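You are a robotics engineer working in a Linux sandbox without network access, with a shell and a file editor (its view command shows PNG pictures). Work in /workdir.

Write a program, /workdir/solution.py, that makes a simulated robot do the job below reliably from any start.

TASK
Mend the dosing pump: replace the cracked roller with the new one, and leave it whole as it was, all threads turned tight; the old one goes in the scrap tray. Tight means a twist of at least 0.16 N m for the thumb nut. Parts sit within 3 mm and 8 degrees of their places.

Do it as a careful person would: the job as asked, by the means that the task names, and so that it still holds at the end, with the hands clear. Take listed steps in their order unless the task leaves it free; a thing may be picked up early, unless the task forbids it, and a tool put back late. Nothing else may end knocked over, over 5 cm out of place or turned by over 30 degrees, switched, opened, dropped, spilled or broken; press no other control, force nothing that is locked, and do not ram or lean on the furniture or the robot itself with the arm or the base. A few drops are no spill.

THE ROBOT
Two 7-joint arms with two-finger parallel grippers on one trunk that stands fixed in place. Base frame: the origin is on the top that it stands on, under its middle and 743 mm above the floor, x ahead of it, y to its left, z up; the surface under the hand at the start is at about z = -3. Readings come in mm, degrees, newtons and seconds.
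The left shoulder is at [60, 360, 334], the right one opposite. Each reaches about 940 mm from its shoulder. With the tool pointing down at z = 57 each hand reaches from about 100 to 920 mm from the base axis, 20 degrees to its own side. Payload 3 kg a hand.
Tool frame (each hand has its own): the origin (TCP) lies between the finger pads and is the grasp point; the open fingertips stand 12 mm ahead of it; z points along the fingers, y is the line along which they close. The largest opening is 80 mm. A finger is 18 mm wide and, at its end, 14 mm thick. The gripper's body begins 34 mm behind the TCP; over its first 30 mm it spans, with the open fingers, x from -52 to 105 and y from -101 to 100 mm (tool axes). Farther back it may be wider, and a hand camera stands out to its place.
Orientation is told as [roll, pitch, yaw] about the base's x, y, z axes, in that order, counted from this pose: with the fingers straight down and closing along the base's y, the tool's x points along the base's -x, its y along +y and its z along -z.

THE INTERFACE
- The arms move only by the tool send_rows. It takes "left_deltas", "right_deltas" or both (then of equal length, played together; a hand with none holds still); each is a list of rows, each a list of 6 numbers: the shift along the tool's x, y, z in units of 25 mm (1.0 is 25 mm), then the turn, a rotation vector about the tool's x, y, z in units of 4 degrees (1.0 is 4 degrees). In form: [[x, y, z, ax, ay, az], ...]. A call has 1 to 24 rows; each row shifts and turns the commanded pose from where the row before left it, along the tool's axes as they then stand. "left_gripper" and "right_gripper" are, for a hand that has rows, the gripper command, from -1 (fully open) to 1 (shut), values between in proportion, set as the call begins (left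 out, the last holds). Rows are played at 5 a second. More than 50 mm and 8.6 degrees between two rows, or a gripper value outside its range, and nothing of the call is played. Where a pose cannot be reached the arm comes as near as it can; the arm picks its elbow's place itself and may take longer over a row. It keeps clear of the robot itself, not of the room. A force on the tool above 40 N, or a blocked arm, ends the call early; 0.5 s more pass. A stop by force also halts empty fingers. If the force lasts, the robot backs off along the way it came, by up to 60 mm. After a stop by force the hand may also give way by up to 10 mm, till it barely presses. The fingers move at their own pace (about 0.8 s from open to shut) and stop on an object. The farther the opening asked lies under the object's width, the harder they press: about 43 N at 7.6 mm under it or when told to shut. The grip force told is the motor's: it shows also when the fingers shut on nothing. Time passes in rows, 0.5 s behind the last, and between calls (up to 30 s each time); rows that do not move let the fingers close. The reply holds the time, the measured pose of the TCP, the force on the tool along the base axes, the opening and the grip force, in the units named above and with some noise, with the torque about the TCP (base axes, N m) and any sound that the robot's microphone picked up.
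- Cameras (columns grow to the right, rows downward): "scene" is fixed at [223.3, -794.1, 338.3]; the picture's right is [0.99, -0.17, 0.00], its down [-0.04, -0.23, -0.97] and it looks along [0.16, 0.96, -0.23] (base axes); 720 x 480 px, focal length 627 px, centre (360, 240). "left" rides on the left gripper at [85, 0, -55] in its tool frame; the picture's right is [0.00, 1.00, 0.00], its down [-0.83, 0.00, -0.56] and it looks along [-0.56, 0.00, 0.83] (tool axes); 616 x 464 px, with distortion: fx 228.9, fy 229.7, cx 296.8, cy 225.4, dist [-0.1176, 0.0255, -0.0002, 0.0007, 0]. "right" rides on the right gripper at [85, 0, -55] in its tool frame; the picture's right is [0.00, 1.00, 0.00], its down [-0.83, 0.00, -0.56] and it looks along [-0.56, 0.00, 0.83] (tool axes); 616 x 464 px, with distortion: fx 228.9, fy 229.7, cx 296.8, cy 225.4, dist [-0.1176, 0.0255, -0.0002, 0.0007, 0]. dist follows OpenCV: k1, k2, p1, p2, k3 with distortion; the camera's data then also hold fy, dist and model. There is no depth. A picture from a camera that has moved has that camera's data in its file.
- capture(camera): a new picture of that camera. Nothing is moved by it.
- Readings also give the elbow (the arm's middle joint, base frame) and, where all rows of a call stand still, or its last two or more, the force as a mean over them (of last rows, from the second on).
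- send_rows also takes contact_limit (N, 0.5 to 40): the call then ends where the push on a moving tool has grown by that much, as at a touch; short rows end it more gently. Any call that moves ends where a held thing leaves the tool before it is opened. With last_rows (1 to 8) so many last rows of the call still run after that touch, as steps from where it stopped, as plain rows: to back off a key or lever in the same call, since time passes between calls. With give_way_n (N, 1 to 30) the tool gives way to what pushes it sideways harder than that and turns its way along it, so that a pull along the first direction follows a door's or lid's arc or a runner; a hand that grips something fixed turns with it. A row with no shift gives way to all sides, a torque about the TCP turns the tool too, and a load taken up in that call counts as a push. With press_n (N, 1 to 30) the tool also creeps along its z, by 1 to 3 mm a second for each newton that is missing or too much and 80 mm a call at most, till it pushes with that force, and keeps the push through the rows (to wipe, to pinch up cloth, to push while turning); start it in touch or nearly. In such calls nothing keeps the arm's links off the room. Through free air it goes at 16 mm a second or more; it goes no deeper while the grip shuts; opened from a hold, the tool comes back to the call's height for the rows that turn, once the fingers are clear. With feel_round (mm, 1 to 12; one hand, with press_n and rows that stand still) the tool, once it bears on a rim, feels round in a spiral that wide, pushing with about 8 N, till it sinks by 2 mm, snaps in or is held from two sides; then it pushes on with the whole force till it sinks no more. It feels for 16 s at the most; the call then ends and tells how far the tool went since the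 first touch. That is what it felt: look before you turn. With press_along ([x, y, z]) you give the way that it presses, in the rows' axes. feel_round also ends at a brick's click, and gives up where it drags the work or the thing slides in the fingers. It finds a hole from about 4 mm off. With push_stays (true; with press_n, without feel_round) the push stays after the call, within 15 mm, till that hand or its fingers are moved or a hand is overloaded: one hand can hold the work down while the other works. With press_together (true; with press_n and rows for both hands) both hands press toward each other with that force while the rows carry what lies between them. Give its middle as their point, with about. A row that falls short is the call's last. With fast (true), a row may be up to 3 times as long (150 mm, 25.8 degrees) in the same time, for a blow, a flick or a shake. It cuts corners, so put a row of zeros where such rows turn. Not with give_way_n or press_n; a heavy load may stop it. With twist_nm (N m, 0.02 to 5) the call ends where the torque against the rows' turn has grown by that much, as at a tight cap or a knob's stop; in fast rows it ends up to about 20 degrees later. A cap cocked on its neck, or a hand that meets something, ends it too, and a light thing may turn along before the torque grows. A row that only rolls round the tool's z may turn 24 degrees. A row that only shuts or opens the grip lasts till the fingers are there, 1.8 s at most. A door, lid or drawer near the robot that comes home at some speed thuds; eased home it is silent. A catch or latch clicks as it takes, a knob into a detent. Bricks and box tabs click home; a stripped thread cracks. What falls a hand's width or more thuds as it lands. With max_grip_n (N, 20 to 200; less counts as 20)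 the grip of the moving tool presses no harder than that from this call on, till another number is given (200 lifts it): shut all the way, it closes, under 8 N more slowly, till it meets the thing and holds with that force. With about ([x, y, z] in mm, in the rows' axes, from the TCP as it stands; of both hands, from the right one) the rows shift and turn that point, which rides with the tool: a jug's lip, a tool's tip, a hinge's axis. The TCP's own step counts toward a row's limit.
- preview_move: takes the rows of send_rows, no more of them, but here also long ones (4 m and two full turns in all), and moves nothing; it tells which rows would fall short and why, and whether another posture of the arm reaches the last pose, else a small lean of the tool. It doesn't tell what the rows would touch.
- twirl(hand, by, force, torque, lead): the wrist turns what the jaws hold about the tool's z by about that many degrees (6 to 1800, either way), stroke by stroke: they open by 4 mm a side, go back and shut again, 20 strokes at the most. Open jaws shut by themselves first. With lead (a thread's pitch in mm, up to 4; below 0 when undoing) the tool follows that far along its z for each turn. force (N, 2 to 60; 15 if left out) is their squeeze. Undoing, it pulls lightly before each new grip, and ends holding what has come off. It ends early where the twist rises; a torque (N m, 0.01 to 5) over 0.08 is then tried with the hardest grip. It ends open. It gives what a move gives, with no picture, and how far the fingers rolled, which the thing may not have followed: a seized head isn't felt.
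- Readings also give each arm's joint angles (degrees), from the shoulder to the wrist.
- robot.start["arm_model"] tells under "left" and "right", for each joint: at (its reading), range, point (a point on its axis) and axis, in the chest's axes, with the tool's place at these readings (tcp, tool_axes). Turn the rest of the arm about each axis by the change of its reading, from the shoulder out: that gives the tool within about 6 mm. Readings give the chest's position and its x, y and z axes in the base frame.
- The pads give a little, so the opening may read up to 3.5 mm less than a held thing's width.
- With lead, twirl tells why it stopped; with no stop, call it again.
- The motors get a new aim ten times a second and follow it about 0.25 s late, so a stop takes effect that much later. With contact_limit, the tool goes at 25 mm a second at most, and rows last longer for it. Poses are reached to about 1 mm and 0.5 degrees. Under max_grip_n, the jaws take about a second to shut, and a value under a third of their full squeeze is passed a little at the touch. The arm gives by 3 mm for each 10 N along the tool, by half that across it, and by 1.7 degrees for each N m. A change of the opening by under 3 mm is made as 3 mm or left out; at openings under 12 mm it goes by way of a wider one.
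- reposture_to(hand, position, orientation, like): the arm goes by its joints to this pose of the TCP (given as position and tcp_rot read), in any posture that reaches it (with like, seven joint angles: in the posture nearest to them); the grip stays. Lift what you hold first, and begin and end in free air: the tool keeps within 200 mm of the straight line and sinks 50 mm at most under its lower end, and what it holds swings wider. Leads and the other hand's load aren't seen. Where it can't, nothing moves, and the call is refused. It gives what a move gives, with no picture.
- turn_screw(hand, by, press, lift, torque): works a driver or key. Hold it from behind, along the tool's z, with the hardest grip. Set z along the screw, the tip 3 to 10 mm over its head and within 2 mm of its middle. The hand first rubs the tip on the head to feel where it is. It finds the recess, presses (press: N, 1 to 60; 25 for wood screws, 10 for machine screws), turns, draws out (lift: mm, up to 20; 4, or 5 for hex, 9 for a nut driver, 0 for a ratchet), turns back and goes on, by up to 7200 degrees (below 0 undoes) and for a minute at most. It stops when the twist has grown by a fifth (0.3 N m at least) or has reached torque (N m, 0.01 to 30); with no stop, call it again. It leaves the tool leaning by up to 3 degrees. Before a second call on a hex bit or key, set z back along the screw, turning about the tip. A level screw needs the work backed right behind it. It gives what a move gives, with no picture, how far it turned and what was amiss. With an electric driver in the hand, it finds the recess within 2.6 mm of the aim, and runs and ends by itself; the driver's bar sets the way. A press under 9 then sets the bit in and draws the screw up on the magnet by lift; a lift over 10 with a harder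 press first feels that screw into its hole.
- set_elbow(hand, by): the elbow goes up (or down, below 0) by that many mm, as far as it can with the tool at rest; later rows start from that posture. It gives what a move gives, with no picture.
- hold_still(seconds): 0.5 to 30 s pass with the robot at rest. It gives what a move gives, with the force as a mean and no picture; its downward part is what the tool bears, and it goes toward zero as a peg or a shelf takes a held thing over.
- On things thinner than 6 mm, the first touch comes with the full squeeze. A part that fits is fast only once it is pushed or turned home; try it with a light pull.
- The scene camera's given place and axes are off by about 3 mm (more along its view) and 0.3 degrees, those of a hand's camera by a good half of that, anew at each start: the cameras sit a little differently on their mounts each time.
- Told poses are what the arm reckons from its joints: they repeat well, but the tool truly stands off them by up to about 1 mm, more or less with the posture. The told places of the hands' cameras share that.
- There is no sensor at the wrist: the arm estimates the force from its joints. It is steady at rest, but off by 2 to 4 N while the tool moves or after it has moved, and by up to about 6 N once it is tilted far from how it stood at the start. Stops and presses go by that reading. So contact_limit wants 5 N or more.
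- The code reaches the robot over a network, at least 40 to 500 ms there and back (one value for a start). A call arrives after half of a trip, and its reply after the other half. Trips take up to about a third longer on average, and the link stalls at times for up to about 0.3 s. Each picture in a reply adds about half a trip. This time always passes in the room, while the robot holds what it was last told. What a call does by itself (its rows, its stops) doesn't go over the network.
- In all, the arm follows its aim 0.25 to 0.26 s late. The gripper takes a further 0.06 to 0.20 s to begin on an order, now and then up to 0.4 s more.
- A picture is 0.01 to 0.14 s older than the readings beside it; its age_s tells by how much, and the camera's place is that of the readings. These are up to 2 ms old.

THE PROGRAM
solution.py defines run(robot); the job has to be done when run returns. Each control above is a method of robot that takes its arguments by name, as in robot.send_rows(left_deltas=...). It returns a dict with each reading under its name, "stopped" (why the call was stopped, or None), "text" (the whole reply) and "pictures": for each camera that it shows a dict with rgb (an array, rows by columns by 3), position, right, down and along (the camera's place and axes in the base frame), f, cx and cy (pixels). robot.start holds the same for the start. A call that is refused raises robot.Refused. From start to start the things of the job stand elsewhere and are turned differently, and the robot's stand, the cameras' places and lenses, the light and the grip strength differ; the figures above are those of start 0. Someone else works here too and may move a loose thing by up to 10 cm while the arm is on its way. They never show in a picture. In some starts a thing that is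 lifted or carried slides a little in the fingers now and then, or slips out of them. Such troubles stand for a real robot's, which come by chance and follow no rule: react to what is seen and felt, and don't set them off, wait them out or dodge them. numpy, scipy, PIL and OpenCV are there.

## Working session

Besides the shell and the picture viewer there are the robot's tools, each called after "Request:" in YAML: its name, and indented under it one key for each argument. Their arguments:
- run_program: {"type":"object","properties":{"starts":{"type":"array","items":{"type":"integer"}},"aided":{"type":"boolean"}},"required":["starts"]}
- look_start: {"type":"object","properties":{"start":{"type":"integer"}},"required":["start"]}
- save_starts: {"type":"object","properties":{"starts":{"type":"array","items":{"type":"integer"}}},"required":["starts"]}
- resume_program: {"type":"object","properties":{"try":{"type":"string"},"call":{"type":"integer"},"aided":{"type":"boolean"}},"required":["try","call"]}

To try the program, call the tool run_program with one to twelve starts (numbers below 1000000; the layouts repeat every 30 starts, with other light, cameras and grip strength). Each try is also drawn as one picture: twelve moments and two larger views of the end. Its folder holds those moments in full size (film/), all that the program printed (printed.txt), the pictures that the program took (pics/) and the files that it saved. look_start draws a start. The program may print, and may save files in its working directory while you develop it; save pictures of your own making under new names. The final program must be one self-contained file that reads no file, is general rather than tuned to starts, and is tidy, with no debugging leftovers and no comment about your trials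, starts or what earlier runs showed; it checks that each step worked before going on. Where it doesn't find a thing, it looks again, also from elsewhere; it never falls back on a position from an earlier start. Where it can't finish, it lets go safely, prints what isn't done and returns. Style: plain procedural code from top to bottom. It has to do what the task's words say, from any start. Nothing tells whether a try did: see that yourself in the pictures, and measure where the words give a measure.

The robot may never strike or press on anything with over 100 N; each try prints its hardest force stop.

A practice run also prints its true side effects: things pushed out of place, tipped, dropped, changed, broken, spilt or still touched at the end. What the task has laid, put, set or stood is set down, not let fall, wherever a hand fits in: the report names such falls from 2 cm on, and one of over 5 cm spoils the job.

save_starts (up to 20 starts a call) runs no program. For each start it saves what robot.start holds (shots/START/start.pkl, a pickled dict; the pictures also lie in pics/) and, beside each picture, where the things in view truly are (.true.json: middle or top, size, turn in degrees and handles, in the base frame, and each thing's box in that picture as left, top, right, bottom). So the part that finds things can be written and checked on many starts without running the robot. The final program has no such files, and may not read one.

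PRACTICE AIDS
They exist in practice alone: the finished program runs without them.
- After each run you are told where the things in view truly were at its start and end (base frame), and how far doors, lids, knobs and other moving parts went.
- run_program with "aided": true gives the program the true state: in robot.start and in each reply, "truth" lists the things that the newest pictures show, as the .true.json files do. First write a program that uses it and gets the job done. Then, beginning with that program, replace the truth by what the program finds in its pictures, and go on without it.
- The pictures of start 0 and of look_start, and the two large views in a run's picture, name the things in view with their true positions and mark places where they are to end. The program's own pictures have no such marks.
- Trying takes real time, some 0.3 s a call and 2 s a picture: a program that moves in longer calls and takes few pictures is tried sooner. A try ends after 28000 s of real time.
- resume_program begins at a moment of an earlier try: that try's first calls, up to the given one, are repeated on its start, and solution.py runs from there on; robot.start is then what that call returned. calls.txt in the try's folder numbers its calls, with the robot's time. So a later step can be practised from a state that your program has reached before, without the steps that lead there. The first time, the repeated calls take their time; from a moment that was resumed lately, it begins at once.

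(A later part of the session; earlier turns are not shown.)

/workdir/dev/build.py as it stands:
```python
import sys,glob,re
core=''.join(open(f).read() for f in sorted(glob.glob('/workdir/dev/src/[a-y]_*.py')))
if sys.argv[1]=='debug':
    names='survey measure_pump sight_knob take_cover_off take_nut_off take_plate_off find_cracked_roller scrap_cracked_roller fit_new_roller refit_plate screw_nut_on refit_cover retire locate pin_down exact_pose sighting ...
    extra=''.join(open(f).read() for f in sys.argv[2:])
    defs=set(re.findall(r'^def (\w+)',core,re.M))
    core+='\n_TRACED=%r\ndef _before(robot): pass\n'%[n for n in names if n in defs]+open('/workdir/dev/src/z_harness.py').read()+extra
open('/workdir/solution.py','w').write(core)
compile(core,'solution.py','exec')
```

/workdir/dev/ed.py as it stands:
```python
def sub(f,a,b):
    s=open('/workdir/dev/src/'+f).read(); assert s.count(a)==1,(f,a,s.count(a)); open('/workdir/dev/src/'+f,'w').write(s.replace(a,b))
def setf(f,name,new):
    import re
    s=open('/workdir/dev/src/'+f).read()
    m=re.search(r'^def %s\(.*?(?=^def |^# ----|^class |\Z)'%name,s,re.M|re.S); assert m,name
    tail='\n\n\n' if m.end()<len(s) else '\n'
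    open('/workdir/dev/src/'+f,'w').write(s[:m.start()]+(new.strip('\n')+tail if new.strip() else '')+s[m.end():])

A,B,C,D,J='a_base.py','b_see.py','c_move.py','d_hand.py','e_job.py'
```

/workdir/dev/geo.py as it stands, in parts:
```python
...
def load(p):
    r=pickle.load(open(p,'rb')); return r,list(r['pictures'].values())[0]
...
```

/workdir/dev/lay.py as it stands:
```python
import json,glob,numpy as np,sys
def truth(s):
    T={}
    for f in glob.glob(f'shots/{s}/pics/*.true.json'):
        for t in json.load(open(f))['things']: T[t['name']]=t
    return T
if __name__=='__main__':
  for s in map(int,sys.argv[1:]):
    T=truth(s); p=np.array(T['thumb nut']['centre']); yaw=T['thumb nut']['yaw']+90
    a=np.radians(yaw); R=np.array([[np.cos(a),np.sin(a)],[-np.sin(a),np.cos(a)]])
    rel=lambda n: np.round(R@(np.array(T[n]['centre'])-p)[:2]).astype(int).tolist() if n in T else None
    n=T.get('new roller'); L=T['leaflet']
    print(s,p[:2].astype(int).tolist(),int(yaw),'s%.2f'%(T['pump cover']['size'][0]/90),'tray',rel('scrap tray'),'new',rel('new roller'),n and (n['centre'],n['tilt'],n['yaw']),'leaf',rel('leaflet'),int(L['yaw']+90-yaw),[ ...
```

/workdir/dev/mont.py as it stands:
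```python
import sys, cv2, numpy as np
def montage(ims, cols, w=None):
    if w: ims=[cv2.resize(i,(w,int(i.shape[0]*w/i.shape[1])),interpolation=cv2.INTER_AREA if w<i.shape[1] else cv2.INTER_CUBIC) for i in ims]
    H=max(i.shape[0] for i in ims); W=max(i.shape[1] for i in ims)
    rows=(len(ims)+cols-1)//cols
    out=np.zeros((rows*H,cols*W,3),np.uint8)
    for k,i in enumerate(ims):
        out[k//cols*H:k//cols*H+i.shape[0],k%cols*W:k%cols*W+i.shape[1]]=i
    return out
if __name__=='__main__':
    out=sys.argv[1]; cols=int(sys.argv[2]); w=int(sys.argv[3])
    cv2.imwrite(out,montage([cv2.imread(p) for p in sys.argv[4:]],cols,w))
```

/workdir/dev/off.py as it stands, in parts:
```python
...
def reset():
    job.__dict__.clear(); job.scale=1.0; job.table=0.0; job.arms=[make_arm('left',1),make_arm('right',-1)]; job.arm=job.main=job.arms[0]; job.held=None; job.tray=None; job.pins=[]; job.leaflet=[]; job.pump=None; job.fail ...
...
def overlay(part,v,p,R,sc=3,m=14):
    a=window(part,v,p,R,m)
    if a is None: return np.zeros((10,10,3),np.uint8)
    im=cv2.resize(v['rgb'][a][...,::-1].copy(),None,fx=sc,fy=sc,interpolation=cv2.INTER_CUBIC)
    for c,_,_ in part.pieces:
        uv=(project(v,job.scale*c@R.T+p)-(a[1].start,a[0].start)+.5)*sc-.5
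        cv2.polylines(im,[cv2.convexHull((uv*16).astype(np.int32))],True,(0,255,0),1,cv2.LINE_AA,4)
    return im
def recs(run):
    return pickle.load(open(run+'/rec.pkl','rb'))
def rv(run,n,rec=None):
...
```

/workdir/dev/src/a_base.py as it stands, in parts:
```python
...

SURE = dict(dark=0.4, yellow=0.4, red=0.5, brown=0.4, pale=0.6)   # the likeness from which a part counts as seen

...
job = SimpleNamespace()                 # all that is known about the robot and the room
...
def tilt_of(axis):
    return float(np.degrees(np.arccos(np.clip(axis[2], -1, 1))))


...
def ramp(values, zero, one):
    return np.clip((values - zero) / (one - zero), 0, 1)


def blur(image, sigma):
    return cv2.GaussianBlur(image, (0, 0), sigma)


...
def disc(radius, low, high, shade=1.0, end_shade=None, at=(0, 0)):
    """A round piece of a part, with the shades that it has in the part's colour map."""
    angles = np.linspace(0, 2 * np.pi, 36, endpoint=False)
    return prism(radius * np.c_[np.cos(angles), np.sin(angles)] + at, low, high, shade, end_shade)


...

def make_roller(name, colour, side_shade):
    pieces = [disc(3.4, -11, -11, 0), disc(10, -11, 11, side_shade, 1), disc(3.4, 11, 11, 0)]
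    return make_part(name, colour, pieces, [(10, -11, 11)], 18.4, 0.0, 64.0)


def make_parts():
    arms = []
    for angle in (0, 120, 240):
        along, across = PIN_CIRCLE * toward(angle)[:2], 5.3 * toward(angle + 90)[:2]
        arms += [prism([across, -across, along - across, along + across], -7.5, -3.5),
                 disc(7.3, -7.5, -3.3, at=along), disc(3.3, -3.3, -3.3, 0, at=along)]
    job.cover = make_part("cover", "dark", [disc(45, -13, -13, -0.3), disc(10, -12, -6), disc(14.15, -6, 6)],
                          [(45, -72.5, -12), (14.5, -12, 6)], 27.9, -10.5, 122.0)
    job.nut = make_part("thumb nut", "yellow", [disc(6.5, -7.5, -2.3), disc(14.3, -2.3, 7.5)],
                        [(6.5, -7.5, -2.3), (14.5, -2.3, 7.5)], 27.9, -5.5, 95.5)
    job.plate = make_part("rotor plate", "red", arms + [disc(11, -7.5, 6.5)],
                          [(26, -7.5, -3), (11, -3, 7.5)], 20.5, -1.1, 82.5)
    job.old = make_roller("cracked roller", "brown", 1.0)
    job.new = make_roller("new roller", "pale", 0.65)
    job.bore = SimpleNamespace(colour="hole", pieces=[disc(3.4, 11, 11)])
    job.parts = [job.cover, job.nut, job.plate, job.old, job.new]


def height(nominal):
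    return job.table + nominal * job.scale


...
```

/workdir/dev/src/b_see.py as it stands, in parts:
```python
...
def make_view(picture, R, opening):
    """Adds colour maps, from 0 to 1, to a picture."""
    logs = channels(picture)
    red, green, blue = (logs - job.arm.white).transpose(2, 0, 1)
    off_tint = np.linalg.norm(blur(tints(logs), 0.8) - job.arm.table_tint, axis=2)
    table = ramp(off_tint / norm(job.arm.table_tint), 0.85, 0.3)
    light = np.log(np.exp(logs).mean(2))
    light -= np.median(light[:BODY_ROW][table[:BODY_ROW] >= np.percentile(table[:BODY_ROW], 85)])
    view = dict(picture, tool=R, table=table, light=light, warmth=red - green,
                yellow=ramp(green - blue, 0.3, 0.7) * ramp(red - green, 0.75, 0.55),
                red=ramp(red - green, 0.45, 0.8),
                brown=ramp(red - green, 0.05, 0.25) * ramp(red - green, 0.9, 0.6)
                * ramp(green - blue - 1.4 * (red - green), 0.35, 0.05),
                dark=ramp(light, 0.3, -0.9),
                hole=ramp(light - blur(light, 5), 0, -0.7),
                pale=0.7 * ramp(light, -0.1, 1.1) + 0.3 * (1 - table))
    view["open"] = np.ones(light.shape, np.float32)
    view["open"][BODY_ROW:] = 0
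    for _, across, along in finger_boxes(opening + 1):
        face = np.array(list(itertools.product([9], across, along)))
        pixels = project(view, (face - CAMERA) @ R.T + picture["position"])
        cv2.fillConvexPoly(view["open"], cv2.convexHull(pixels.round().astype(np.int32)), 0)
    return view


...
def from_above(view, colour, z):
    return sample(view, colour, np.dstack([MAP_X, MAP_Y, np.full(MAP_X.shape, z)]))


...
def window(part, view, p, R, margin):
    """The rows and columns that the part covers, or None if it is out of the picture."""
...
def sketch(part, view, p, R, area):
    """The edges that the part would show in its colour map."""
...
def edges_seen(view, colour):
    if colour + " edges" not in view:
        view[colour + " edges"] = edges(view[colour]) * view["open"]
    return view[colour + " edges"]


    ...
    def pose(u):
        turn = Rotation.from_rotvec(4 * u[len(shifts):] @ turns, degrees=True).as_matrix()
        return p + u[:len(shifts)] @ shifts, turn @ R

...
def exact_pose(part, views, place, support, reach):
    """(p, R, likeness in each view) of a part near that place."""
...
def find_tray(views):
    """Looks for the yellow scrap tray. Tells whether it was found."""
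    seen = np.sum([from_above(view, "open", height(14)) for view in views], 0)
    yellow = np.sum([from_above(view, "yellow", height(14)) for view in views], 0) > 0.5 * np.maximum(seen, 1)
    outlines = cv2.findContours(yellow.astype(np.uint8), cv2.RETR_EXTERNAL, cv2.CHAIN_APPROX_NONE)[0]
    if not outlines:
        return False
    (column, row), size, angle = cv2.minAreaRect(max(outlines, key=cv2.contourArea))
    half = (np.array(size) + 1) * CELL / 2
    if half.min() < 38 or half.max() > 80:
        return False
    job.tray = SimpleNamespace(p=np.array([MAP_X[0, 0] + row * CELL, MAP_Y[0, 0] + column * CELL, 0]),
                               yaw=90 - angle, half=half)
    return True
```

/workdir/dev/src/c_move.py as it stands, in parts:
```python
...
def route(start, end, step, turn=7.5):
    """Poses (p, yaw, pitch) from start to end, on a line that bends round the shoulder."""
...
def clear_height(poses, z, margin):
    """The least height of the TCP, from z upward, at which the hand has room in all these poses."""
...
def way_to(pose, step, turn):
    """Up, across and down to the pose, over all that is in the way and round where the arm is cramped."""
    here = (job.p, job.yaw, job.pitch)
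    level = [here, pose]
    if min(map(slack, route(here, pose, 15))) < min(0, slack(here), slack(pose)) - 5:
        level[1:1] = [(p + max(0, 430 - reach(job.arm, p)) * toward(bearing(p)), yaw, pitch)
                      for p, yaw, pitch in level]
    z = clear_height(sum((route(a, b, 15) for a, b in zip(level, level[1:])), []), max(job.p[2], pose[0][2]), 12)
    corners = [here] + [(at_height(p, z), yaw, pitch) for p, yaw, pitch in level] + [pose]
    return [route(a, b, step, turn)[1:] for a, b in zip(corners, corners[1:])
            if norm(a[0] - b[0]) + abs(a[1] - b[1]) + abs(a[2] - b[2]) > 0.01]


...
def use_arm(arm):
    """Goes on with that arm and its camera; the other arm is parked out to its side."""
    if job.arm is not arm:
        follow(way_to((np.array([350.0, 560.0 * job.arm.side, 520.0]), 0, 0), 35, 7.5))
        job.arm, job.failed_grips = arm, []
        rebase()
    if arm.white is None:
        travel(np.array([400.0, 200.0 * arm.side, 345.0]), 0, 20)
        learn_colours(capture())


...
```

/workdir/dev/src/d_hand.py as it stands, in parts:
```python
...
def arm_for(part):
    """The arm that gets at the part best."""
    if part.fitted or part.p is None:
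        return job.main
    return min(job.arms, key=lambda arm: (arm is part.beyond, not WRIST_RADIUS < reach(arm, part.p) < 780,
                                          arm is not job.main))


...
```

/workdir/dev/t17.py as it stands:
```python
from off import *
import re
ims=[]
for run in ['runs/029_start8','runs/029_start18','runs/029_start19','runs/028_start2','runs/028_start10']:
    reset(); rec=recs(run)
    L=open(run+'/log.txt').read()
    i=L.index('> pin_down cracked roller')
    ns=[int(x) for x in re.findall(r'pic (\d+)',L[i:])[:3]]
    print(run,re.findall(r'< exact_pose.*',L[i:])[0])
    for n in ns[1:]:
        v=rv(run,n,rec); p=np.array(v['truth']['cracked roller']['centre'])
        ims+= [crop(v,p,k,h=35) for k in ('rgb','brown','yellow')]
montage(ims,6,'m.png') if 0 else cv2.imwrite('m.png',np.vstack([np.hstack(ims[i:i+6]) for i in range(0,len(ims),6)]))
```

View /workdir/dev/m.png

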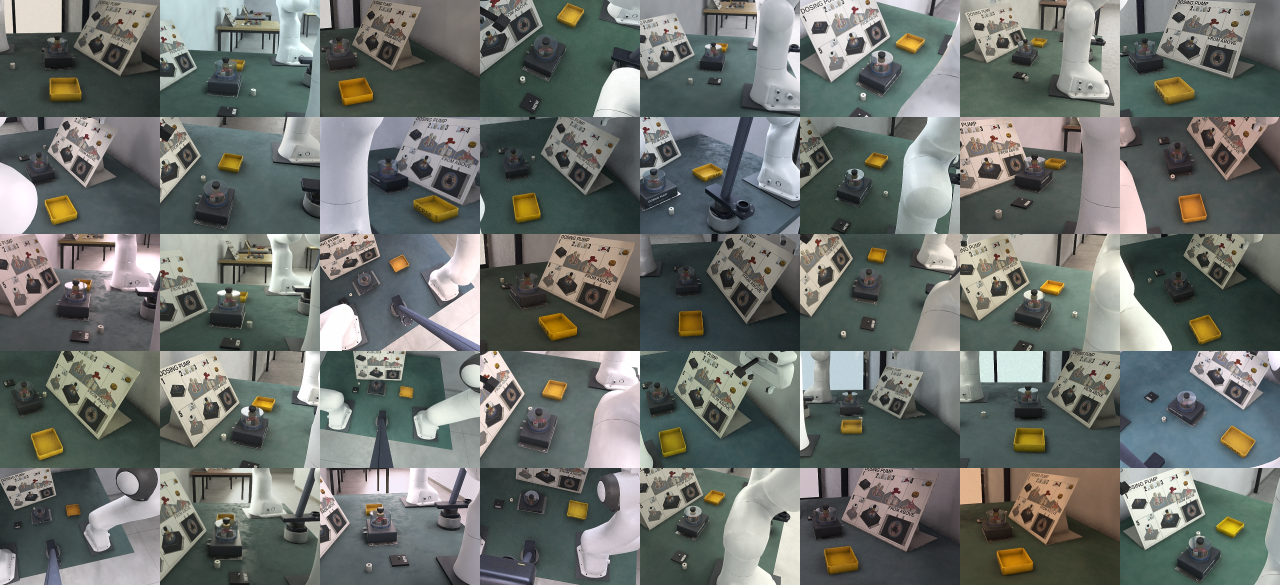

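```bash
cd /workdir/dev; cat > /tmp/p42.py <<'EOF'
exec(open('ed.py').read())
sub(B,'''    view = dict(picture, tool=R, table=table, light=light, warmth=red - green,''','''    hole = ramp(light - blur(light, 5), 0, -0.7)
    view = dict(picture, tool=R, table=table, light=light, hole=hole, warmth=red - green,''')
sub(B,'''0.35, 0.05),
''','''0.35, 0.05) * (1 - hole),
''')
sub(B,'''                hole=ramp(light - blur(light, 5), 0, -0.7),
''','')
sub(B,'''    yellow = np.sum([from_above(view, "yellow", height(14)) for view in views], 0) > 0.5 * np.maximum(seen, 1)''','''    yellow = np.sum([from_above(view, "yellow", height(14)) > 0.25 for view in views], 0) > 0.5 * np.maximum(seen, 1)''')
sub(C,'''    z = clear_height(sum((route(a, b, 15) for a, b in zip(level, level[1:])), []), max(job.p[2], pose[0][2]), 12)
''','''    across = sum((route(a, b, 15) for a, b in zip(level, level[1:])), [])
    z = clear_height(across, min(max(job.p[2], pose[0][2]), 350), 12)
''')
sub(D,"part.p) < 780,","part.p) < 750,")
EOF
python /tmp/p42.py; cat >> t17.py <<'EOF'
for run in ['runs/029_start8','runs/029_start18','runs/029_start19','runs/028_start2','runs/028_start10']:
    reset(); rec=recs(run)
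    L=open(run+'/log.txt').read()
    i=L.index('> pin_down cracked roller')
    ns=[int(x) for x in re.findall(r'pic (\d+)',L[i:])[:3]]
    V=[rv(run,n,rec) for n in ns]; t=np.array(V[-1]['truth']['cracked roller']['centre'])
    p,R,l=exact_pose(job.old,V,t+[2,1,0],job.table,14); print(np.round(p-t,1),round(tilt_of(R[:,2])),np.round(l,2))
    V=[rv(run,n,rec) for n in (1,2,3,4)]; print(find_tray(V),job.tray,V[-1]['truth']['scrap'])
EOF
python t17.py; python - <<'EOF'
import json
for s in range(40):
    print(s,[round(x) for x in json.load(open(f'/workdir/shots/{s}/pics/000_scene.json'))['position']],end='; ')
EOF
```

```text
runs/029_start8 < exact_pose [[319.9, -168.0, 6.2],R(t4.1 y2.2),[0.38,0.38,0.48]] 
runs/029_start18 < exact_pose [[284.2, -145.9, 3.9],R(t5.5 y-7.2),[0.49,0.37,0.48]] 
runs/029_start19 < exact_pose [[399.5, -262.5, 6.7],R(t6.9 y-7.1),[0.36,0.67,0.44]] 
runs/028_start2 < exact_pose [[284.7, -253.4, 8.1],R(t4.8 y5.3),[0.48,0.80,0.81]] 
runs/028_start10 < exact_pose [[384.8, -306.8, 2.8],R(t5.1 y-3.9),[0.38,0.71,0.48]] 
[-0.3  0.6 -2.6] 6 [0.46 0.43 0.56]
True namespace(p=array([ 317.43566895, -168.64353943,    0.        ]), yaw=84.28940629959106, half=array([63.59032059, 53.73945236])) {'name': 'scrap', 'top': [317.0, -169.0, -1.0], 'size': [106.0, 92.0], 'yaw': -95.0}
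[ 0.1 -0.2 -1. ] 5 [0.53 0.43 0.64]
True namespace(p=array([ 285.612854  , -145.80543518,    0.        ]), yaw=3.5763320922851562, half=array([49.59365845, 61.85100174])) {'name': 'scrap', 'top': [283.0, -146.0, -5.0], 'size': [111.0, 89.0], 'yaw': -86.0}
[-0.3  1.1 -0.4] 4 [0.48 0.56 0.63]
True namespace(p=array([ 395.33628845, -262.54423523,    0.        ]), yaw=3.8140792846679688, half=array([51.68858528, 67.85270119])) {'name': 'scrap', 'top': [396.0, -264.0, -4.0], 'size': [109.0, 87.0], 'yaw': -86.0}
[ 0.6  0.5 -1. ] 5 [0.6  0.79 0.81]
True namespace(p=array([ 284.61000824, -249.7299881 ,    0.        ]), yaw=81.86989784240723, half=array([64.9274826 , 51.56316948])) {'name': 'scrap', 'top': [282.0, -253.0, -2.0], 'size': [108.0, 89.0], 'yaw': -98.0}
[-0.4  0.2 -2.1] 5 [0.49 0.61 0.55]
True namespace(p=array([ 382.5, -307. ,    0. ]), yaw=0.0, half=array([51. , 67.5])) {'name': 'scrap', 'top': [381.0, -307.0, -5.0], 'size': [110.0, 88.0], 'yaw': -89.0}
0 [223, -794, 338]; 1 [261, 915, 332]; 2 [97, -818, 365]; 3 [159, 554, 788]; 4 [131, 1192, 457]; 5 [70, 624, 599]; 6 [93, 1265, 519]; 7 [77, -810, 335]; 8 [94, -648, 526]; 9 [256, 640, 637]; 10 [-74, -811, 347]; 11 [168, -707, 605]; 12 [-427, 419, 523]; 13 [49, 821, 653]; 14 [80, 856, 356]; 15 [134, -664, 730]; 16 [274, 818, 397]; 17 [302, 939, 316]; 18 [1, 137, 961]; 19 [154, -855, 379]; 20 [296, -688, 564]; 21 [161, 641, 701]; 22 [74, 894, 529]; 23 [58, -675, 709]; 24 [197, -676, 663]; 25 [173, 863, 503]; 26 [-100, 6, 891]; 27 [125, 690, 696]; 28 [94, -848, 665]; 29 [334, -1169, 392]; 30 [276, -811, 347]; 31 [-163, -260, 797]; 32 [-98, -18, 895]; 33 [421, 812, 422]; 34 [410, 859, 418]; 35 [-114, -62, 1288]; 36 [57, 780, 674]; 37 [231, -832, 363]; 38 [130, -708, 338]; 39 [80, 652, 664]; 
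```

```bash
cd /workdir/dev; cat > t19.py <<'EOF'
from off import *
import re
ims=[]
for run in ['runs/029_start8','runs/029_start18','runs/029_start19']:
    reset(); rec=recs(run)
    L=open(run+'/log.txt').read()
    i=L.index('> pin_down cracked roller')
    ns=[int(x) for x in re.findall(r'pic (\d+)',L[i:])[:3]]
    V=[rv(run,n,rec) for n in ns]; t=np.array(V[-1]['truth']['cracked roller']['centre'])
    p,R,l=exact_pose(job.old,V,t+[2,1,0],job.table,14)
    for v in (V[0],V[2]):
        a=window(job.old,v,p,R,8)
        g=lambda x: cv2.resize(np.dstack([np.clip(128+x*400,0,255).astype(np.uint8)]*3),None,fx=3,fy=3)
        ims+=[overlay(job.old,v,p,R,m=8),g(sketch(job.old,v,p,R,a)),g(edges_seen(v,'brown')[a])]
cv2.imwrite('m.png',montage(ims,6,200))
EOF
python t19.py
```

```text
(no output)
```

View /workdir/dev/m.png

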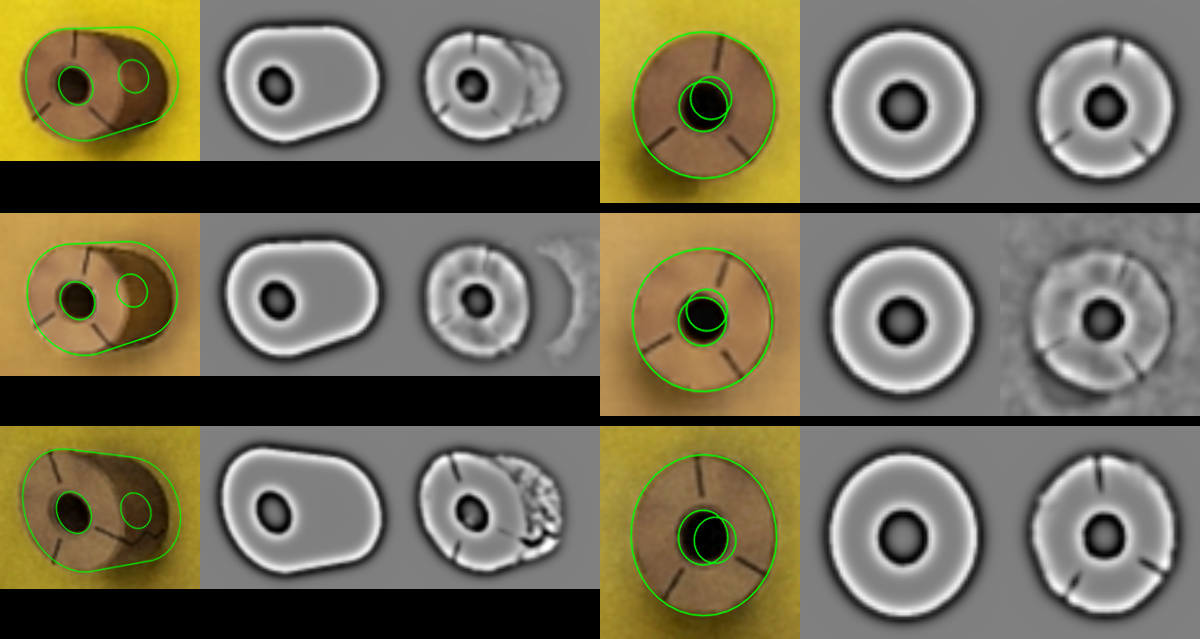

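```bash
cd /workdir/dev; cat > /tmp/p43.py <<'EOF'
exec(open('ed.py').read())
sub(A,"def make_roller(name, colour, side_shade):","def make_roller(name, colour):")
sub(A,"disc(10, -11, 11, side_shade, 1)","disc(10, -11, 11, 0.65, 1)")
sub(A,'"brown", 1.0)','"brown")')
sub(A,'"pale", 0.65)','"pale")')
sub(A,"brown=0.4","brown=0.33")
sub(C,"np.array([350.0, 560.0 * job.arm.side, 520.0])","np.array([480.0, 560.0 * job.arm.side, 480.0])")
EOF
python /tmp/p43.py; python t17.py | grep "^\["; python build.py debug
```

```text
[-0.2  0.8 -2.6] 6 [0.54 0.47 0.56]
[ 0.1 -0.5 -0.9] 5 [0.63 0.52 0.64]
[-1.1  1.  -0.5] 5 [0.6  0.57 0.63]
[ 0.6  0.4 -0.8] 4 [0.69 0.78 0.82]
[-0.3  0.2 -2.1] 5 [0.57 0.66 0.56]
```

Request:
run_program:
  starts: [19,8,28,9,11,24,25,27]
  aided: true

```text
start 19: the program ran to its end; ended at 912 s after 397 calls; force stops 0; side effects: none; picture: runs/030_start19/film.png
truly, at the start (base frame, mm): new roller middle [287.0, 298.0, 3.0], turned 80.0 degrees; pump roller middle [375.0, -1.0, 57.0], turned -83.0 degrees; pump roller middle [371.0, 31.0, 57.0], turned -83.0 degrees; rotor plate middle [359.0, 13.0, 76.0], turned -83.0 degrees; thumb nut middle [363.0, 14.0, 89.0], turned -83.0 degrees; pump cover middle [363.0, 14.0, 82.0], turned -83.0 degrees; cracked roller middle [345.0, 12.0, 57.0], turned -83.0 degrees; scrap top [396.0, -264.0, -4.0], turned -86.0 degrees; leaflet middle [613.0, -20.0, 128.0], turned -72.0 degrees; scrap tray middle [396.0, -264.0, 6.0], turned -86.0 degrees
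truly, at the end (base frame, mm): new roller middle [345.0, 11.0, 57.0], turned -155.0 degrees; pump roller middle [375.0, -1.0, 57.0], turned -83.0 degrees; pump roller middle [371.0, 31.0, 57.0], turned -83.0 degrees; rotor plate middle [358.0, 13.0, 76.0], turned -83.0 degrees; thumb nut middle [363.0, 14.0, 89.0], turned -51.0 degrees; pump cover middle [363.0, 14.0, 82.0], turned -83.0 degrees; cracked roller middle [399.0, -264.0, 7.0], turned -90.0 degrees; scrap top [396.0, -264.0, -4.0], turned -86.0 degrees; leaflet middle [613.0, -20.0, 128.0], turned -72.0 degrees; scrap tray middle [396.0, -264.0, 6.0], turned -86.0 degrees
The pump is mended.
clock 911.8 cpu 14

start 8: the program ran to its end; ended at 830 s after 391 calls; force stops 0; side effects: none; picture: runs/030_start8/film.png
truly, at the start (base frame, mm): new roller middle [459.0, 396.0, 5.0], turned 101.0 degrees; pump roller middle [336.0, 95.0, 57.0], turned -92.0 degrees; pump roller middle [337.0, 126.0, 57.0], turned -92.0 degrees; rotor plate middle [323.0, 111.0, 74.0], turned -92.0 degrees; thumb nut middle [328.0, 111.0, 88.0], turned -92.0 degrees; pump cover middle [328.0, 111.0, 81.0], turned -92.0 degrees; cracked roller middle [309.0, 112.0, 57.0], turned -92.0 degrees; scrap top [317.0, -169.0, -1.0], turned -95.0 degrees; leaflet middle [567.0, 134.0, 128.0], turned -86.0 degrees; scrap tray middle [317.0, -169.0, 8.0], turned -95.0 degrees
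truly, at the end (base frame, mm): new roller middle [310.0, 112.0, 57.0], turned 71.0 degrees; pump roller middle [336.0, 95.0, 57.0], turned -92.0 degrees; pump roller middle [337.0, 126.0, 57.0], turned -92.0 degrees; rotor plate middle [323.0, 111.0, 74.0], turned -92.0 degrees; thumb nut middle [328.0, 111.0, 88.0], turned -131.0 degrees; pump cover middle [328.0, 111.0, 81.0], turned -92.0 degrees; cracked roller middle [320.0, -169.0, 9.0], turned -91.0 degrees; scrap top [317.0, -169.0, -1.0], turned -95.0 degrees; leaflet middle [567.0, 134.0, 128.0], turned -86.0 degrees; scrap tray middle [317.0, -169.0, 8.0], turned -95.0 degrees
The pump is mended.
clock 829.7 cpu 15

start 28: the program ran to its end; ended at 499 s after 399 calls; force stops 0; side effects: none; picture: runs/030_start28/film.png
truly, at the start (base frame, mm): pump roller middle [270.0, -63.0, 63.0], turned -97.0 degrees; rotor plate middle [257.0, -45.0, 82.0], turned -97.0 degrees; thumb nut middle [262.0, -46.0, 95.0], turned -97.0 degrees; pump cover middle [262.0, -46.0, 88.0], turned -97.0 degrees; cracked roller middle [243.0, -44.0, 63.0], turned -97.0 degrees; scrap top [228.0, -324.0, 2.0], turned -100.0 degrees; leaflet middle [492.0, -176.0, 132.0], turned -83.0 degrees; scrap tray middle [228.0, -324.0, 12.0], turned -100.0 degrees
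truly, at the end (base frame, mm): pump roller middle [270.0, -63.0, 63.0], turned -97.0 degrees; pump roller middle [274.0, -31.0, 63.0], turned -97.0 degrees; rotor plate middle [274.0, -203.0, 6.0], turned -102.0 degrees; thumb nut middle [193.0, -177.0, 5.0], turned -16.0 degrees; cracked roller middle [231.0, -324.0, 13.0], turned -135.0 degrees; scrap top [228.0, -324.0, 2.0], turned -100.0 degrees; scrap tray middle [228.0, -324.0, 12.0], turned -100.0 degrees; leaflet middle [492.0, -176.0, 132.0], turned -83.0 degrees
Trying again: the new roller is nowhere to be seen.
Trying again: the new roller is nowhere to be seen.
Trying again: the new roller is nowhere to be seen.
Trying again: the new roller is nowhere to be seen.
Trying again: the new roller is nowhere to be seen.
Trying again: there is no room to grip the new roller.
Trying again: the arm falls short of its aim.
Trying again: the arm falls short of its aim.
Trying again: the arm falls short of its aim.
Trying again: the arm falls short of its aim.
Trying again: the arm falls short of its aim.
Trying again: the arm falls short of its aim.
Not done: fitting the new roller, putting the rotor plate back, screwing the thumb nut tight, putting the cover back.
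clock 498.6 cpu 25

start 9: the program ran to its end; ended at 706 s after 338 calls; force stops 0; side effects: none; picture: runs/030_start9/film.png
truly, at the start (base frame, mm): new roller middle [462.0, -73.0, 3.0], turned 106.0 degrees; pump roller middle [383.0, 56.0, 55.0], turned -93.0 degrees; pump roller middle [385.0, 88.0, 55.0], turned -93.0 degrees; rotor plate middle [370.0, 73.0, 73.0], turned -93.0 degrees; thumb nut middle [375.0, 73.0, 86.0], turned -93.0 degrees; pump cover middle [375.0, 73.0, 79.0], turned -93.0 degrees; cracked roller middle [357.0, 74.0, 55.0], turned -93.0 degrees; scrap top [359.0, -207.0, -4.0], turned -96.0 degrees; leaflet middle [651.0, -73.0, 118.0], turned -103.0 degrees; scrap tray middle [359.0, -207.0, 5.0], turned -96.0 degrees
truly, at the end (base frame, mm): new roller middle [357.0, 74.0, 55.0], turned 103.0 degrees; pump roller middle [383.0, 56.0, 55.0], turned -93.0 degrees; pump roller middle [385.0, 88.0, 55.0], turned -93.0 degrees; rotor plate middle [371.0, 73.0, 73.0], turned -93.0 degrees; thumb nut middle [375.0, 73.0, 86.0], turned 36.0 degrees; pump cover middle [375.0, 73.0, 79.0], turned -94.0 degrees; cracked roller middle [362.0, -207.0, 7.0], turned -91.0 degrees; scrap top [359.0, -207.0, -4.0], turned -96.0 degrees; leaflet middle [651.0, -73.0, 118.0], turned -103.0 degrees; scrap tray middle [359.0, -207.0, 5.0], turned -96.0 degrees
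The pump is mended.
clock 706.0 cpu 13

start 11: the program ran to its end; ended at 742 s after 410 calls; force stops 0; side effects: none; picture: runs/030_start11/film.png
truly, at the start (base frame, mm): new roller middle [401.0, 151.0, 8.0], turned 134.0 degrees; pump roller middle [293.0, 80.0, 58.0], turned -92.0 degrees; pump roller middle [293.0, 111.0, 58.0], turned -92.0 degrees; rotor plate middle [280.0, 96.0, 76.0], turned -92.0 degrees; thumb nut middle [284.0, 96.0, 88.0], turned -92.0 degrees; pump cover middle [284.0, 96.0, 82.0], turned -92.0 degrees; cracked roller middle [267.0, 96.0, 58.0], turned -92.0 degrees; scrap top [276.0, -184.0, 2.0], turned -95.0 degrees; leaflet middle [590.0, 22.0, 122.0], turned -77.0 degrees
truly, at the end (base frame, mm): new roller middle [267.0, 96.0, 58.0], turned 133.0 degrees; pump roller middle [293.0, 80.0, 58.0], turned -92.0 degrees; pump roller middle [293.0, 111.0, 58.0], turned -92.0 degrees; rotor plate middle [280.0, 96.0, 76.0], turned -92.0 degrees; thumb nut middle [284.0, 96.0, 88.0], turned -84.0 degrees; pump cover middle [284.0, 96.0, 82.0], turned -92.0 degrees; cracked roller middle [276.0, -183.0, 12.0], turned -89.0 degrees; scrap top [276.0, -184.0, 2.0], turned -95.0 degrees; leaflet middle [590.0, 22.0, 122.0], turned -77.0 degrees; scrap tray middle [276.0, -184.0, 12.0], turned -95.0 degrees
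Trying again: the thumb nut has slipped out of the fingers.
The pump is mended.
clock 742.4 cpu 14

start 24: the program ran to its end; ended at 848 s after 418 calls; force stops 0; side effects: none; picture: runs/030_start24/film.png
truly, at the start (base frame, mm): new roller middle [430.0, 99.0, 10.0], turned -147.0 degrees; pump roller middle [336.0, 66.0, 61.0], turned -88.0 degrees; pump roller middle [335.0, 97.0, 61.0], turned -88.0 degrees; rotor plate middle [322.0, 81.0, 79.0], turned -88.0 degrees; thumb nut middle [327.0, 82.0, 92.0], turned -88.0 degrees; pump cover middle [327.0, 82.0, 85.0], turned -88.0 degrees; cracked roller middle [309.0, 81.0, 61.0], turned -88.0 degrees; scrap top [336.0, -198.0, 3.0], turned -91.0 degrees; leaflet middle [599.0, -22.0, 138.0], turned -80.0 degrees
truly, at the end (base frame, mm): new roller middle [309.0, 81.0, 61.0], turned -144.0 degrees; pump roller middle [336.0, 66.0, 61.0], turned -88.0 degrees; pump roller middle [335.0, 98.0, 61.0], turned -88.0 degrees; rotor plate middle [322.0, 81.0, 79.0], turned -88.0 degrees; thumb nut middle [327.0, 82.0, 92.0], turned 63.0 degrees; pump cover middle [327.0, 82.0, 85.0], turned -87.0 degrees; cracked roller middle [339.0, -196.0, 14.0], turned -91.0 degrees; scrap top [336.0, -198.0, 3.0], turned -91.0 degrees; leaflet middle [599.0, -22.0, 138.0], turned -80.0 degrees; scrap tray middle [336.0, -198.0, 13.0], turned -91.0 degrees
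The pump is mended.
clock 847.8 cpu 15

start 25: the program ran to its end; ended at 763 s after 448 calls; force stops 0; side effects: none; picture: runs/030_start25/film.png
truly, at the start (base frame, mm): new roller middle [400.0, 166.0, 6.0], turned 176.0 degrees; pump roller middle [315.0, 112.0, 58.0], turned -92.0 degrees; rotor plate middle [301.0, 97.0, 76.0], turned -92.0 degrees; thumb nut middle [305.0, 97.0, 89.0], turned -92.0 degrees; pump cover middle [305.0, 97.0, 82.0], turned -92.0 degrees; cracked roller middle [287.0, 97.0, 58.0], turned -92.0 degrees; scrap top [296.0, -183.0, -1.0], turned -95.0 degrees; leaflet middle [553.0, 25.0, 133.0], turned -99.0 degrees; scrap tray middle [296.0, -183.0, 9.0], turned -95.0 degrees
truly, at the end (base frame, mm): new roller middle [400.0, 166.0, 6.0], turned 176.0 degrees; pump roller middle [314.0, 81.0, 58.0], turned -93.0 degrees; pump roller middle [315.0, 112.0, 58.0], turned -92.0 degrees; rotor plate middle [334.0, 245.0, 3.0], turned -92.0 degrees; thumb nut middle [207.0, 201.0, 2.0], turned 75.0 degrees; pump cover middle [192.0, -31.0, 34.0], turned -92.0 degrees; cracked roller middle [201.0, 137.0, 6.0], turned -92.0 degrees; scrap top [296.0, -183.0, -1.0], turned -95.0 degrees; leaflet middle [553.0, 25.0, 133.0], turned -99.0 degrees; scrap tray middle [296.0, -183.0, 9.0], turned -95.0 degrees
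Trying again: the scrap tray is nowhere to be seen.
Trying again: the scrap tray is nowhere to be seen.
Trying again: the scrap tray is nowhere to be seen.
Trying again: the scrap tray is nowhere to be seen.
Trying again: the scrap tray is nowhere to be seen.
Trying again: the scrap tray is nowhere to be seen.
Not done: putting the cracked roller in the scrap tray, fitting the new roller, putting the rotor plate back, screwing the thumb nut tight, putting the cover back.
clock 762.8 cpu 17

start 27: the program ran to its end; ended at 760 s after 449 calls; force stops 0; side effects: none; picture: runs/030_start27/film.png
truly, at the start (base frame, mm): new roller middle [388.0, 2.0, 3.0], turned -114.0 degrees; pump roller middle [322.0, 95.0, 55.0], turned -89.0 degrees; pump roller middle [322.0, 127.0, 55.0], turned -89.0 degrees; rotor plate middle [308.0, 111.0, 73.0], turned -89.0 degrees; thumb nut middle [313.0, 111.0, 86.0], turned -89.0 degrees; pump cover middle [313.0, 111.0, 79.0], turned -89.0 degrees; cracked roller middle [295.0, 111.0, 55.0], turned -89.0 degrees; scrap top [317.0, -169.0, -4.0], turned -92.0 degrees; leaflet middle [565.0, 94.0, 123.0], turned -94.0 degrees; scrap tray middle [317.0, -169.0, 6.0], turned -92.0 degrees
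truly, at the end (base frame, mm): new roller middle [295.0, 111.0, 55.0], turned -102.0 degrees; pump roller middle [322.0, 127.0, 55.0], turned -89.0 degrees; rotor plate middle [309.0, 111.0, 73.0], turned -89.0 degrees; thumb nut middle [403.0, -218.0, 0.0], turned -107.0 degrees; pump cover middle [191.0, 71.0, 31.0], turned -89.0 degrees; cracked roller middle [318.0, -169.0, 7.0], turned -89.0 degrees; scrap top [317.0, -169.0, -4.0], turned -92.0 degrees
Trying again: the new roller doesn't go onto its seat.
Trying again: there is no room to grip the thumb nut.
Trying again: the arm falls short of its aim.
Trying again: the arm falls short of its aim.
Trying again: the arm falls short of its aim.
Trying again: the arm falls short of its aim.
Trying again: the arm falls short of its aim.
Trying again: the arm falls short of its aim.
Not done: screwing the thumb nut tight, putting the cover back.
clock 759.9 cpu 18
```

```bash
cd /workdir/dev; f=runs/030_start27/log.txt; grep -n "TROUBLE" $f | head -3; n=$(grep -n "doesn't go onto" $f | head -1 | cut -d: -f1); sed -n "$((n-18)),$((n+3))p" $f | cut -c1-200; echo ....; n=$(grep -n "no room to grip" $f | head -1 | cut -d: -f1); sed -n "$((n-52)),$((n-26))p;$((n)),$((n+14))p" $f | cut -c1-260
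```

```text
319:    !! TROUBLE the new roller doesn't go onto its seat
320:  !! TROUBLE the new roller doesn't go onto its seat
610:        !! TROUBLE there is no room to grip the thumb nut
    . 199 466s R send_ 1  [294.7, 111.2, 106.6] [0.0, 0.2, 1.2]  F [-2.0, -0.0, 0.0] w 17.9   HOLD new roller err [0.7, -0.2, 0.9] tilt 0
    > has_slid 
      > seen_in_hand 
        . pic 33 call 200
      < seen_in_hand 1.25 
    < has_slid False 
    . 201 468s R send_ 1  [295.6, 110.8, 97.6] [0.0, 0.2, 1.1]  F [-0.0, -1.0, 0.0] w 17.9   HOLD new roller err [0.6, 0.2, 0.9] tilt 0
    . 202 468s R send_ 1  [295.9, 109.6, 97.8] [0.0, 0.2, 1.1]  F [-0.0, -0.0, -0.0] w 17.9   HOLD new roller err [0.9, 0.4, 1.1] tilt 0
  < bring_over_seat None EST new roller [295.9, 109.6, 86.1] err [0.9, -0.4, 1.1] truetilt 0
  > feed_on new roller 11 18 @207
    . 203 469s R send_ 1  [295.9, 109.6, 97.7] [0.0, 0.2, 1.1]  F [-0.0, -0.0, -0.0] w 17.9   HOLD new roller err [0.9, 0.4, 1.0] tilt 0
    . 204 472s R send_ 10 {'limit': 9.0} [296.0, 109.8, 79.4] [0.0, 0.2, 1.2]  F [-1.0, -0.0, 0.0] w 17.9   HOLD new roller err [1.0, 0.2, 0.7] tilt 0
  < feed_on None EST new roller [296.0, 109.8, 67.7] err [1.0, -0.2, 0.7] truetilt 0
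  . 205 473s R send_ 1 {'limit': 15.0} [294.5, 110.1, 79.3] [0.0, -4.6, 1.1]  F [-2.0, 1.0, -2.0] w 17.9   HOLD new roller err [1.6, -0.1, 1.5] tilt 4
  . 206 475s R send_ 5 {'limit': 9.0} [294.9, 110.1, 71.8] [0.1, -4.7, 1.1]  F [-2.0, 2.0, 2.0] w 17.9   HOLD new roller err [1.0, -0.1, 1.1] tilt 2
  . 207 476s R send_ 1 {'limit': 15.0} [295.6, 110.0, 73.0] [0.0, -0.8, 1.2]  F [-2.0, -0.0, 2.0] w 17.9   HOLD new roller err [0.9, 0.0, 1.3] tilt 2
  > push_home new roller 12 
    . 208 478s R send_ 10 {'n': 12.0} [295.7, 110.2, 72.8] [-0.1, -0.7, 1.3]  F [-4.0, -4.0, 12.0] w 17.9   HOLD new roller err [0.9, 0.8, 1.1] tilt 2
    !! TROUBLE the new roller doesn't go onto its seat
  !! TROUBLE the new roller doesn't go onto its seat
> draw_back @213
  . 209 480s R send_ 6  [295.5, 109.9, 97.5] [0.0, -0.8, 1.1]  F [-1.0, 0.0, -1.0] w 17.9   HOLD new roller err [0.8, 0.1, 0.8] tilt 1
....
      . pic 62 call 346
      > sightings thumb nut [view,view,view] 
      < sightings [[178.8, 263.1, -0.2],[356.6, -117.6, 12.5],[284.1, -118.7, 9.2],[365.7, -204.0, -2.1]] 
      > pin_down thumb nut [178.8, 263.1, -0.2] 
        . 347 652s R send_ 4  [263.7, 327.9, 228.4] [0.0, 0.1, -0.2]  F [-0.0, -1.0, -1.0] w 41.0   
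        . 348 654s R send_ 5  [263.0, 327.8, 89.4] [0.1, 0.1, -0.1]  F [-0.0, 0.0, 0.0] w 41.0  ["right hand out of reach, approached as far as the arm can: row 5 (row 5: the arm would meet the robot's body; short by 15.0 mm and 0.0 degrees)"] 
        . pic 63 call 349
        . 350 656s R send_ 4  [264.5, 197.5, 90.0] [0.3, 0.0, -0.1]  F [-1.0, -0.0, 0.0] w 41.0   
        . 351 657s R send_ 1  [264.3, 198.2, 75.7] [0.0, 0.1, -0.1]  F [-0.0, -1.0, 0.0] w 41.0   
        . pic 64 call 352
        . 353 659s R send_ 2  [264.6, 262.5, 74.9] [-0.2, 0.2, -0.1]  F [-0.0, -1.0, -1.0] w 41.0   
        . pic 65 call 354
        > exact_pose thumb nut [view,view,view] [178.8, 263.1, -0.2] -6.60 14 
          > refine thumb nut [view,view,view] [179.8, 263.2, -0.5] R(t0.0 y38.3) R(t0.0 y0.0) [[0.8, 0.6, 0.0], [-0.6, 0.8, 0.0]] 
          < refine [[179.6, 263.0, -0.4],R(t4.9 y38.2),[0.77,0.74,0.73]] 
          > refine thumb nut [view,view,view] [177.5, 259.6, 2.5] R(t90.0 y63.4) R(t0.0 y0.0) [[0.0, 0.0, -1.0], [-0.9, 0.5, 0.0]] 
          < refine [[177.1, 258.8, 4.1],R(t99.5 y-120.4),[0.43,0.44,0.23]] 
        < exact_pose [[179.6, 263.0, -0.4],R(t4.9 y38.2),[0.77,0.74,0.73]] 
      < pin_down True EST thumb nut [179.6, 263.0, 0.7] err [1.6, -1.0, 0.7] truetilt 0
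    > pick_up thumb nut @363
      . 355 660s R send_ 1 {'gripper': -0.03} [264.1, 263.5, 75.2] [0.0, 0.1, -0.1]  F [0.0, -1.0, -1.0] w 41.0   
      > choose_grip thumb nut 
        . preview 7 right hand would fall short: row 1, 2, 3, 4, 5, 6, 7 (row 1: the arm would meet the robot's body; short by 23.0 mm and 8.0 degrees
        . preview 7 right hand would fall short: row 1, 2, 3, 4, 5, 6, 7 (row 1: the arm would meet the robot's body; short by 19.0 mm and 3.0 degrees
        . preview 7 right hand would fall short: row 1, 2, 3, 4, 5, 6, 7 (row 1: the arm would meet the robot's body; short by 11.0 mm and 0.0 degrees
        . preview 7 right hand would fall short: row 2, 3, 4, 5, 6, 7 (row 2: the arm would meet the robot's body; short by 20.0 mm and 4.0 degrees; n
        . preview 7 right hand would fall short: row 2, 3, 4, 5, 6, 7 (row 2: the arm would meet the robot's body; short by 38.0 mm and 21.0 degrees; 
        !! TROUBLE there is no room to grip the thumb nut
      !! TROUBLE there is no room to grip the thumb nut
    !! TROUBLE there is no room to grip the thumb nut
  !! TROUBLE there is no room to grip the thumb nut
> draw_back @394
  . 356 670s R send_ 6  [264.9, 263.2, 105.9] [0.1, 0.1, -0.1]  F [-1.0, -1.0, -1.0] w 41.0   
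> screw_nut_on @395
  > bring_over_seat thumb nut 97.00 
    . 357 672s R send_ 7  [264.0, 263.2, 351.0] [0.1, 0.1, -0.1] q[31.0, 26.0, 51.0] F [-2.0, 0.0, -1.0] w 41.0   
    . 358 678s R send_ 24  [578.7, -350.1, 350.3] [0.2, 0.1, 0.0]  F [-1.0, -0.0, 0.0] w 41.0   
    . 359 680s R send_ 9  [481.5, -559.4, 350.1] [0.2, 0.1, 0.0]  F [-1.0, -0.0, -0.0] w 41.0   
    . 360 682s R send_ 4  [482.3, -559.6, 480.2] [0.1, 0.1, 0.0]  F [-1.0, -0.0, -0.0] w 41.0   
    > locate thumb nut @399
      > pin_down thumb nut [179.6, 263.0, 0.7] 
        . 361 684s L send_ 4  [480.2, 559.3, 349.9] [-0.1, 0.0, 0.2]  F [1.0, 0.0, 1.0] w 80.0   
```

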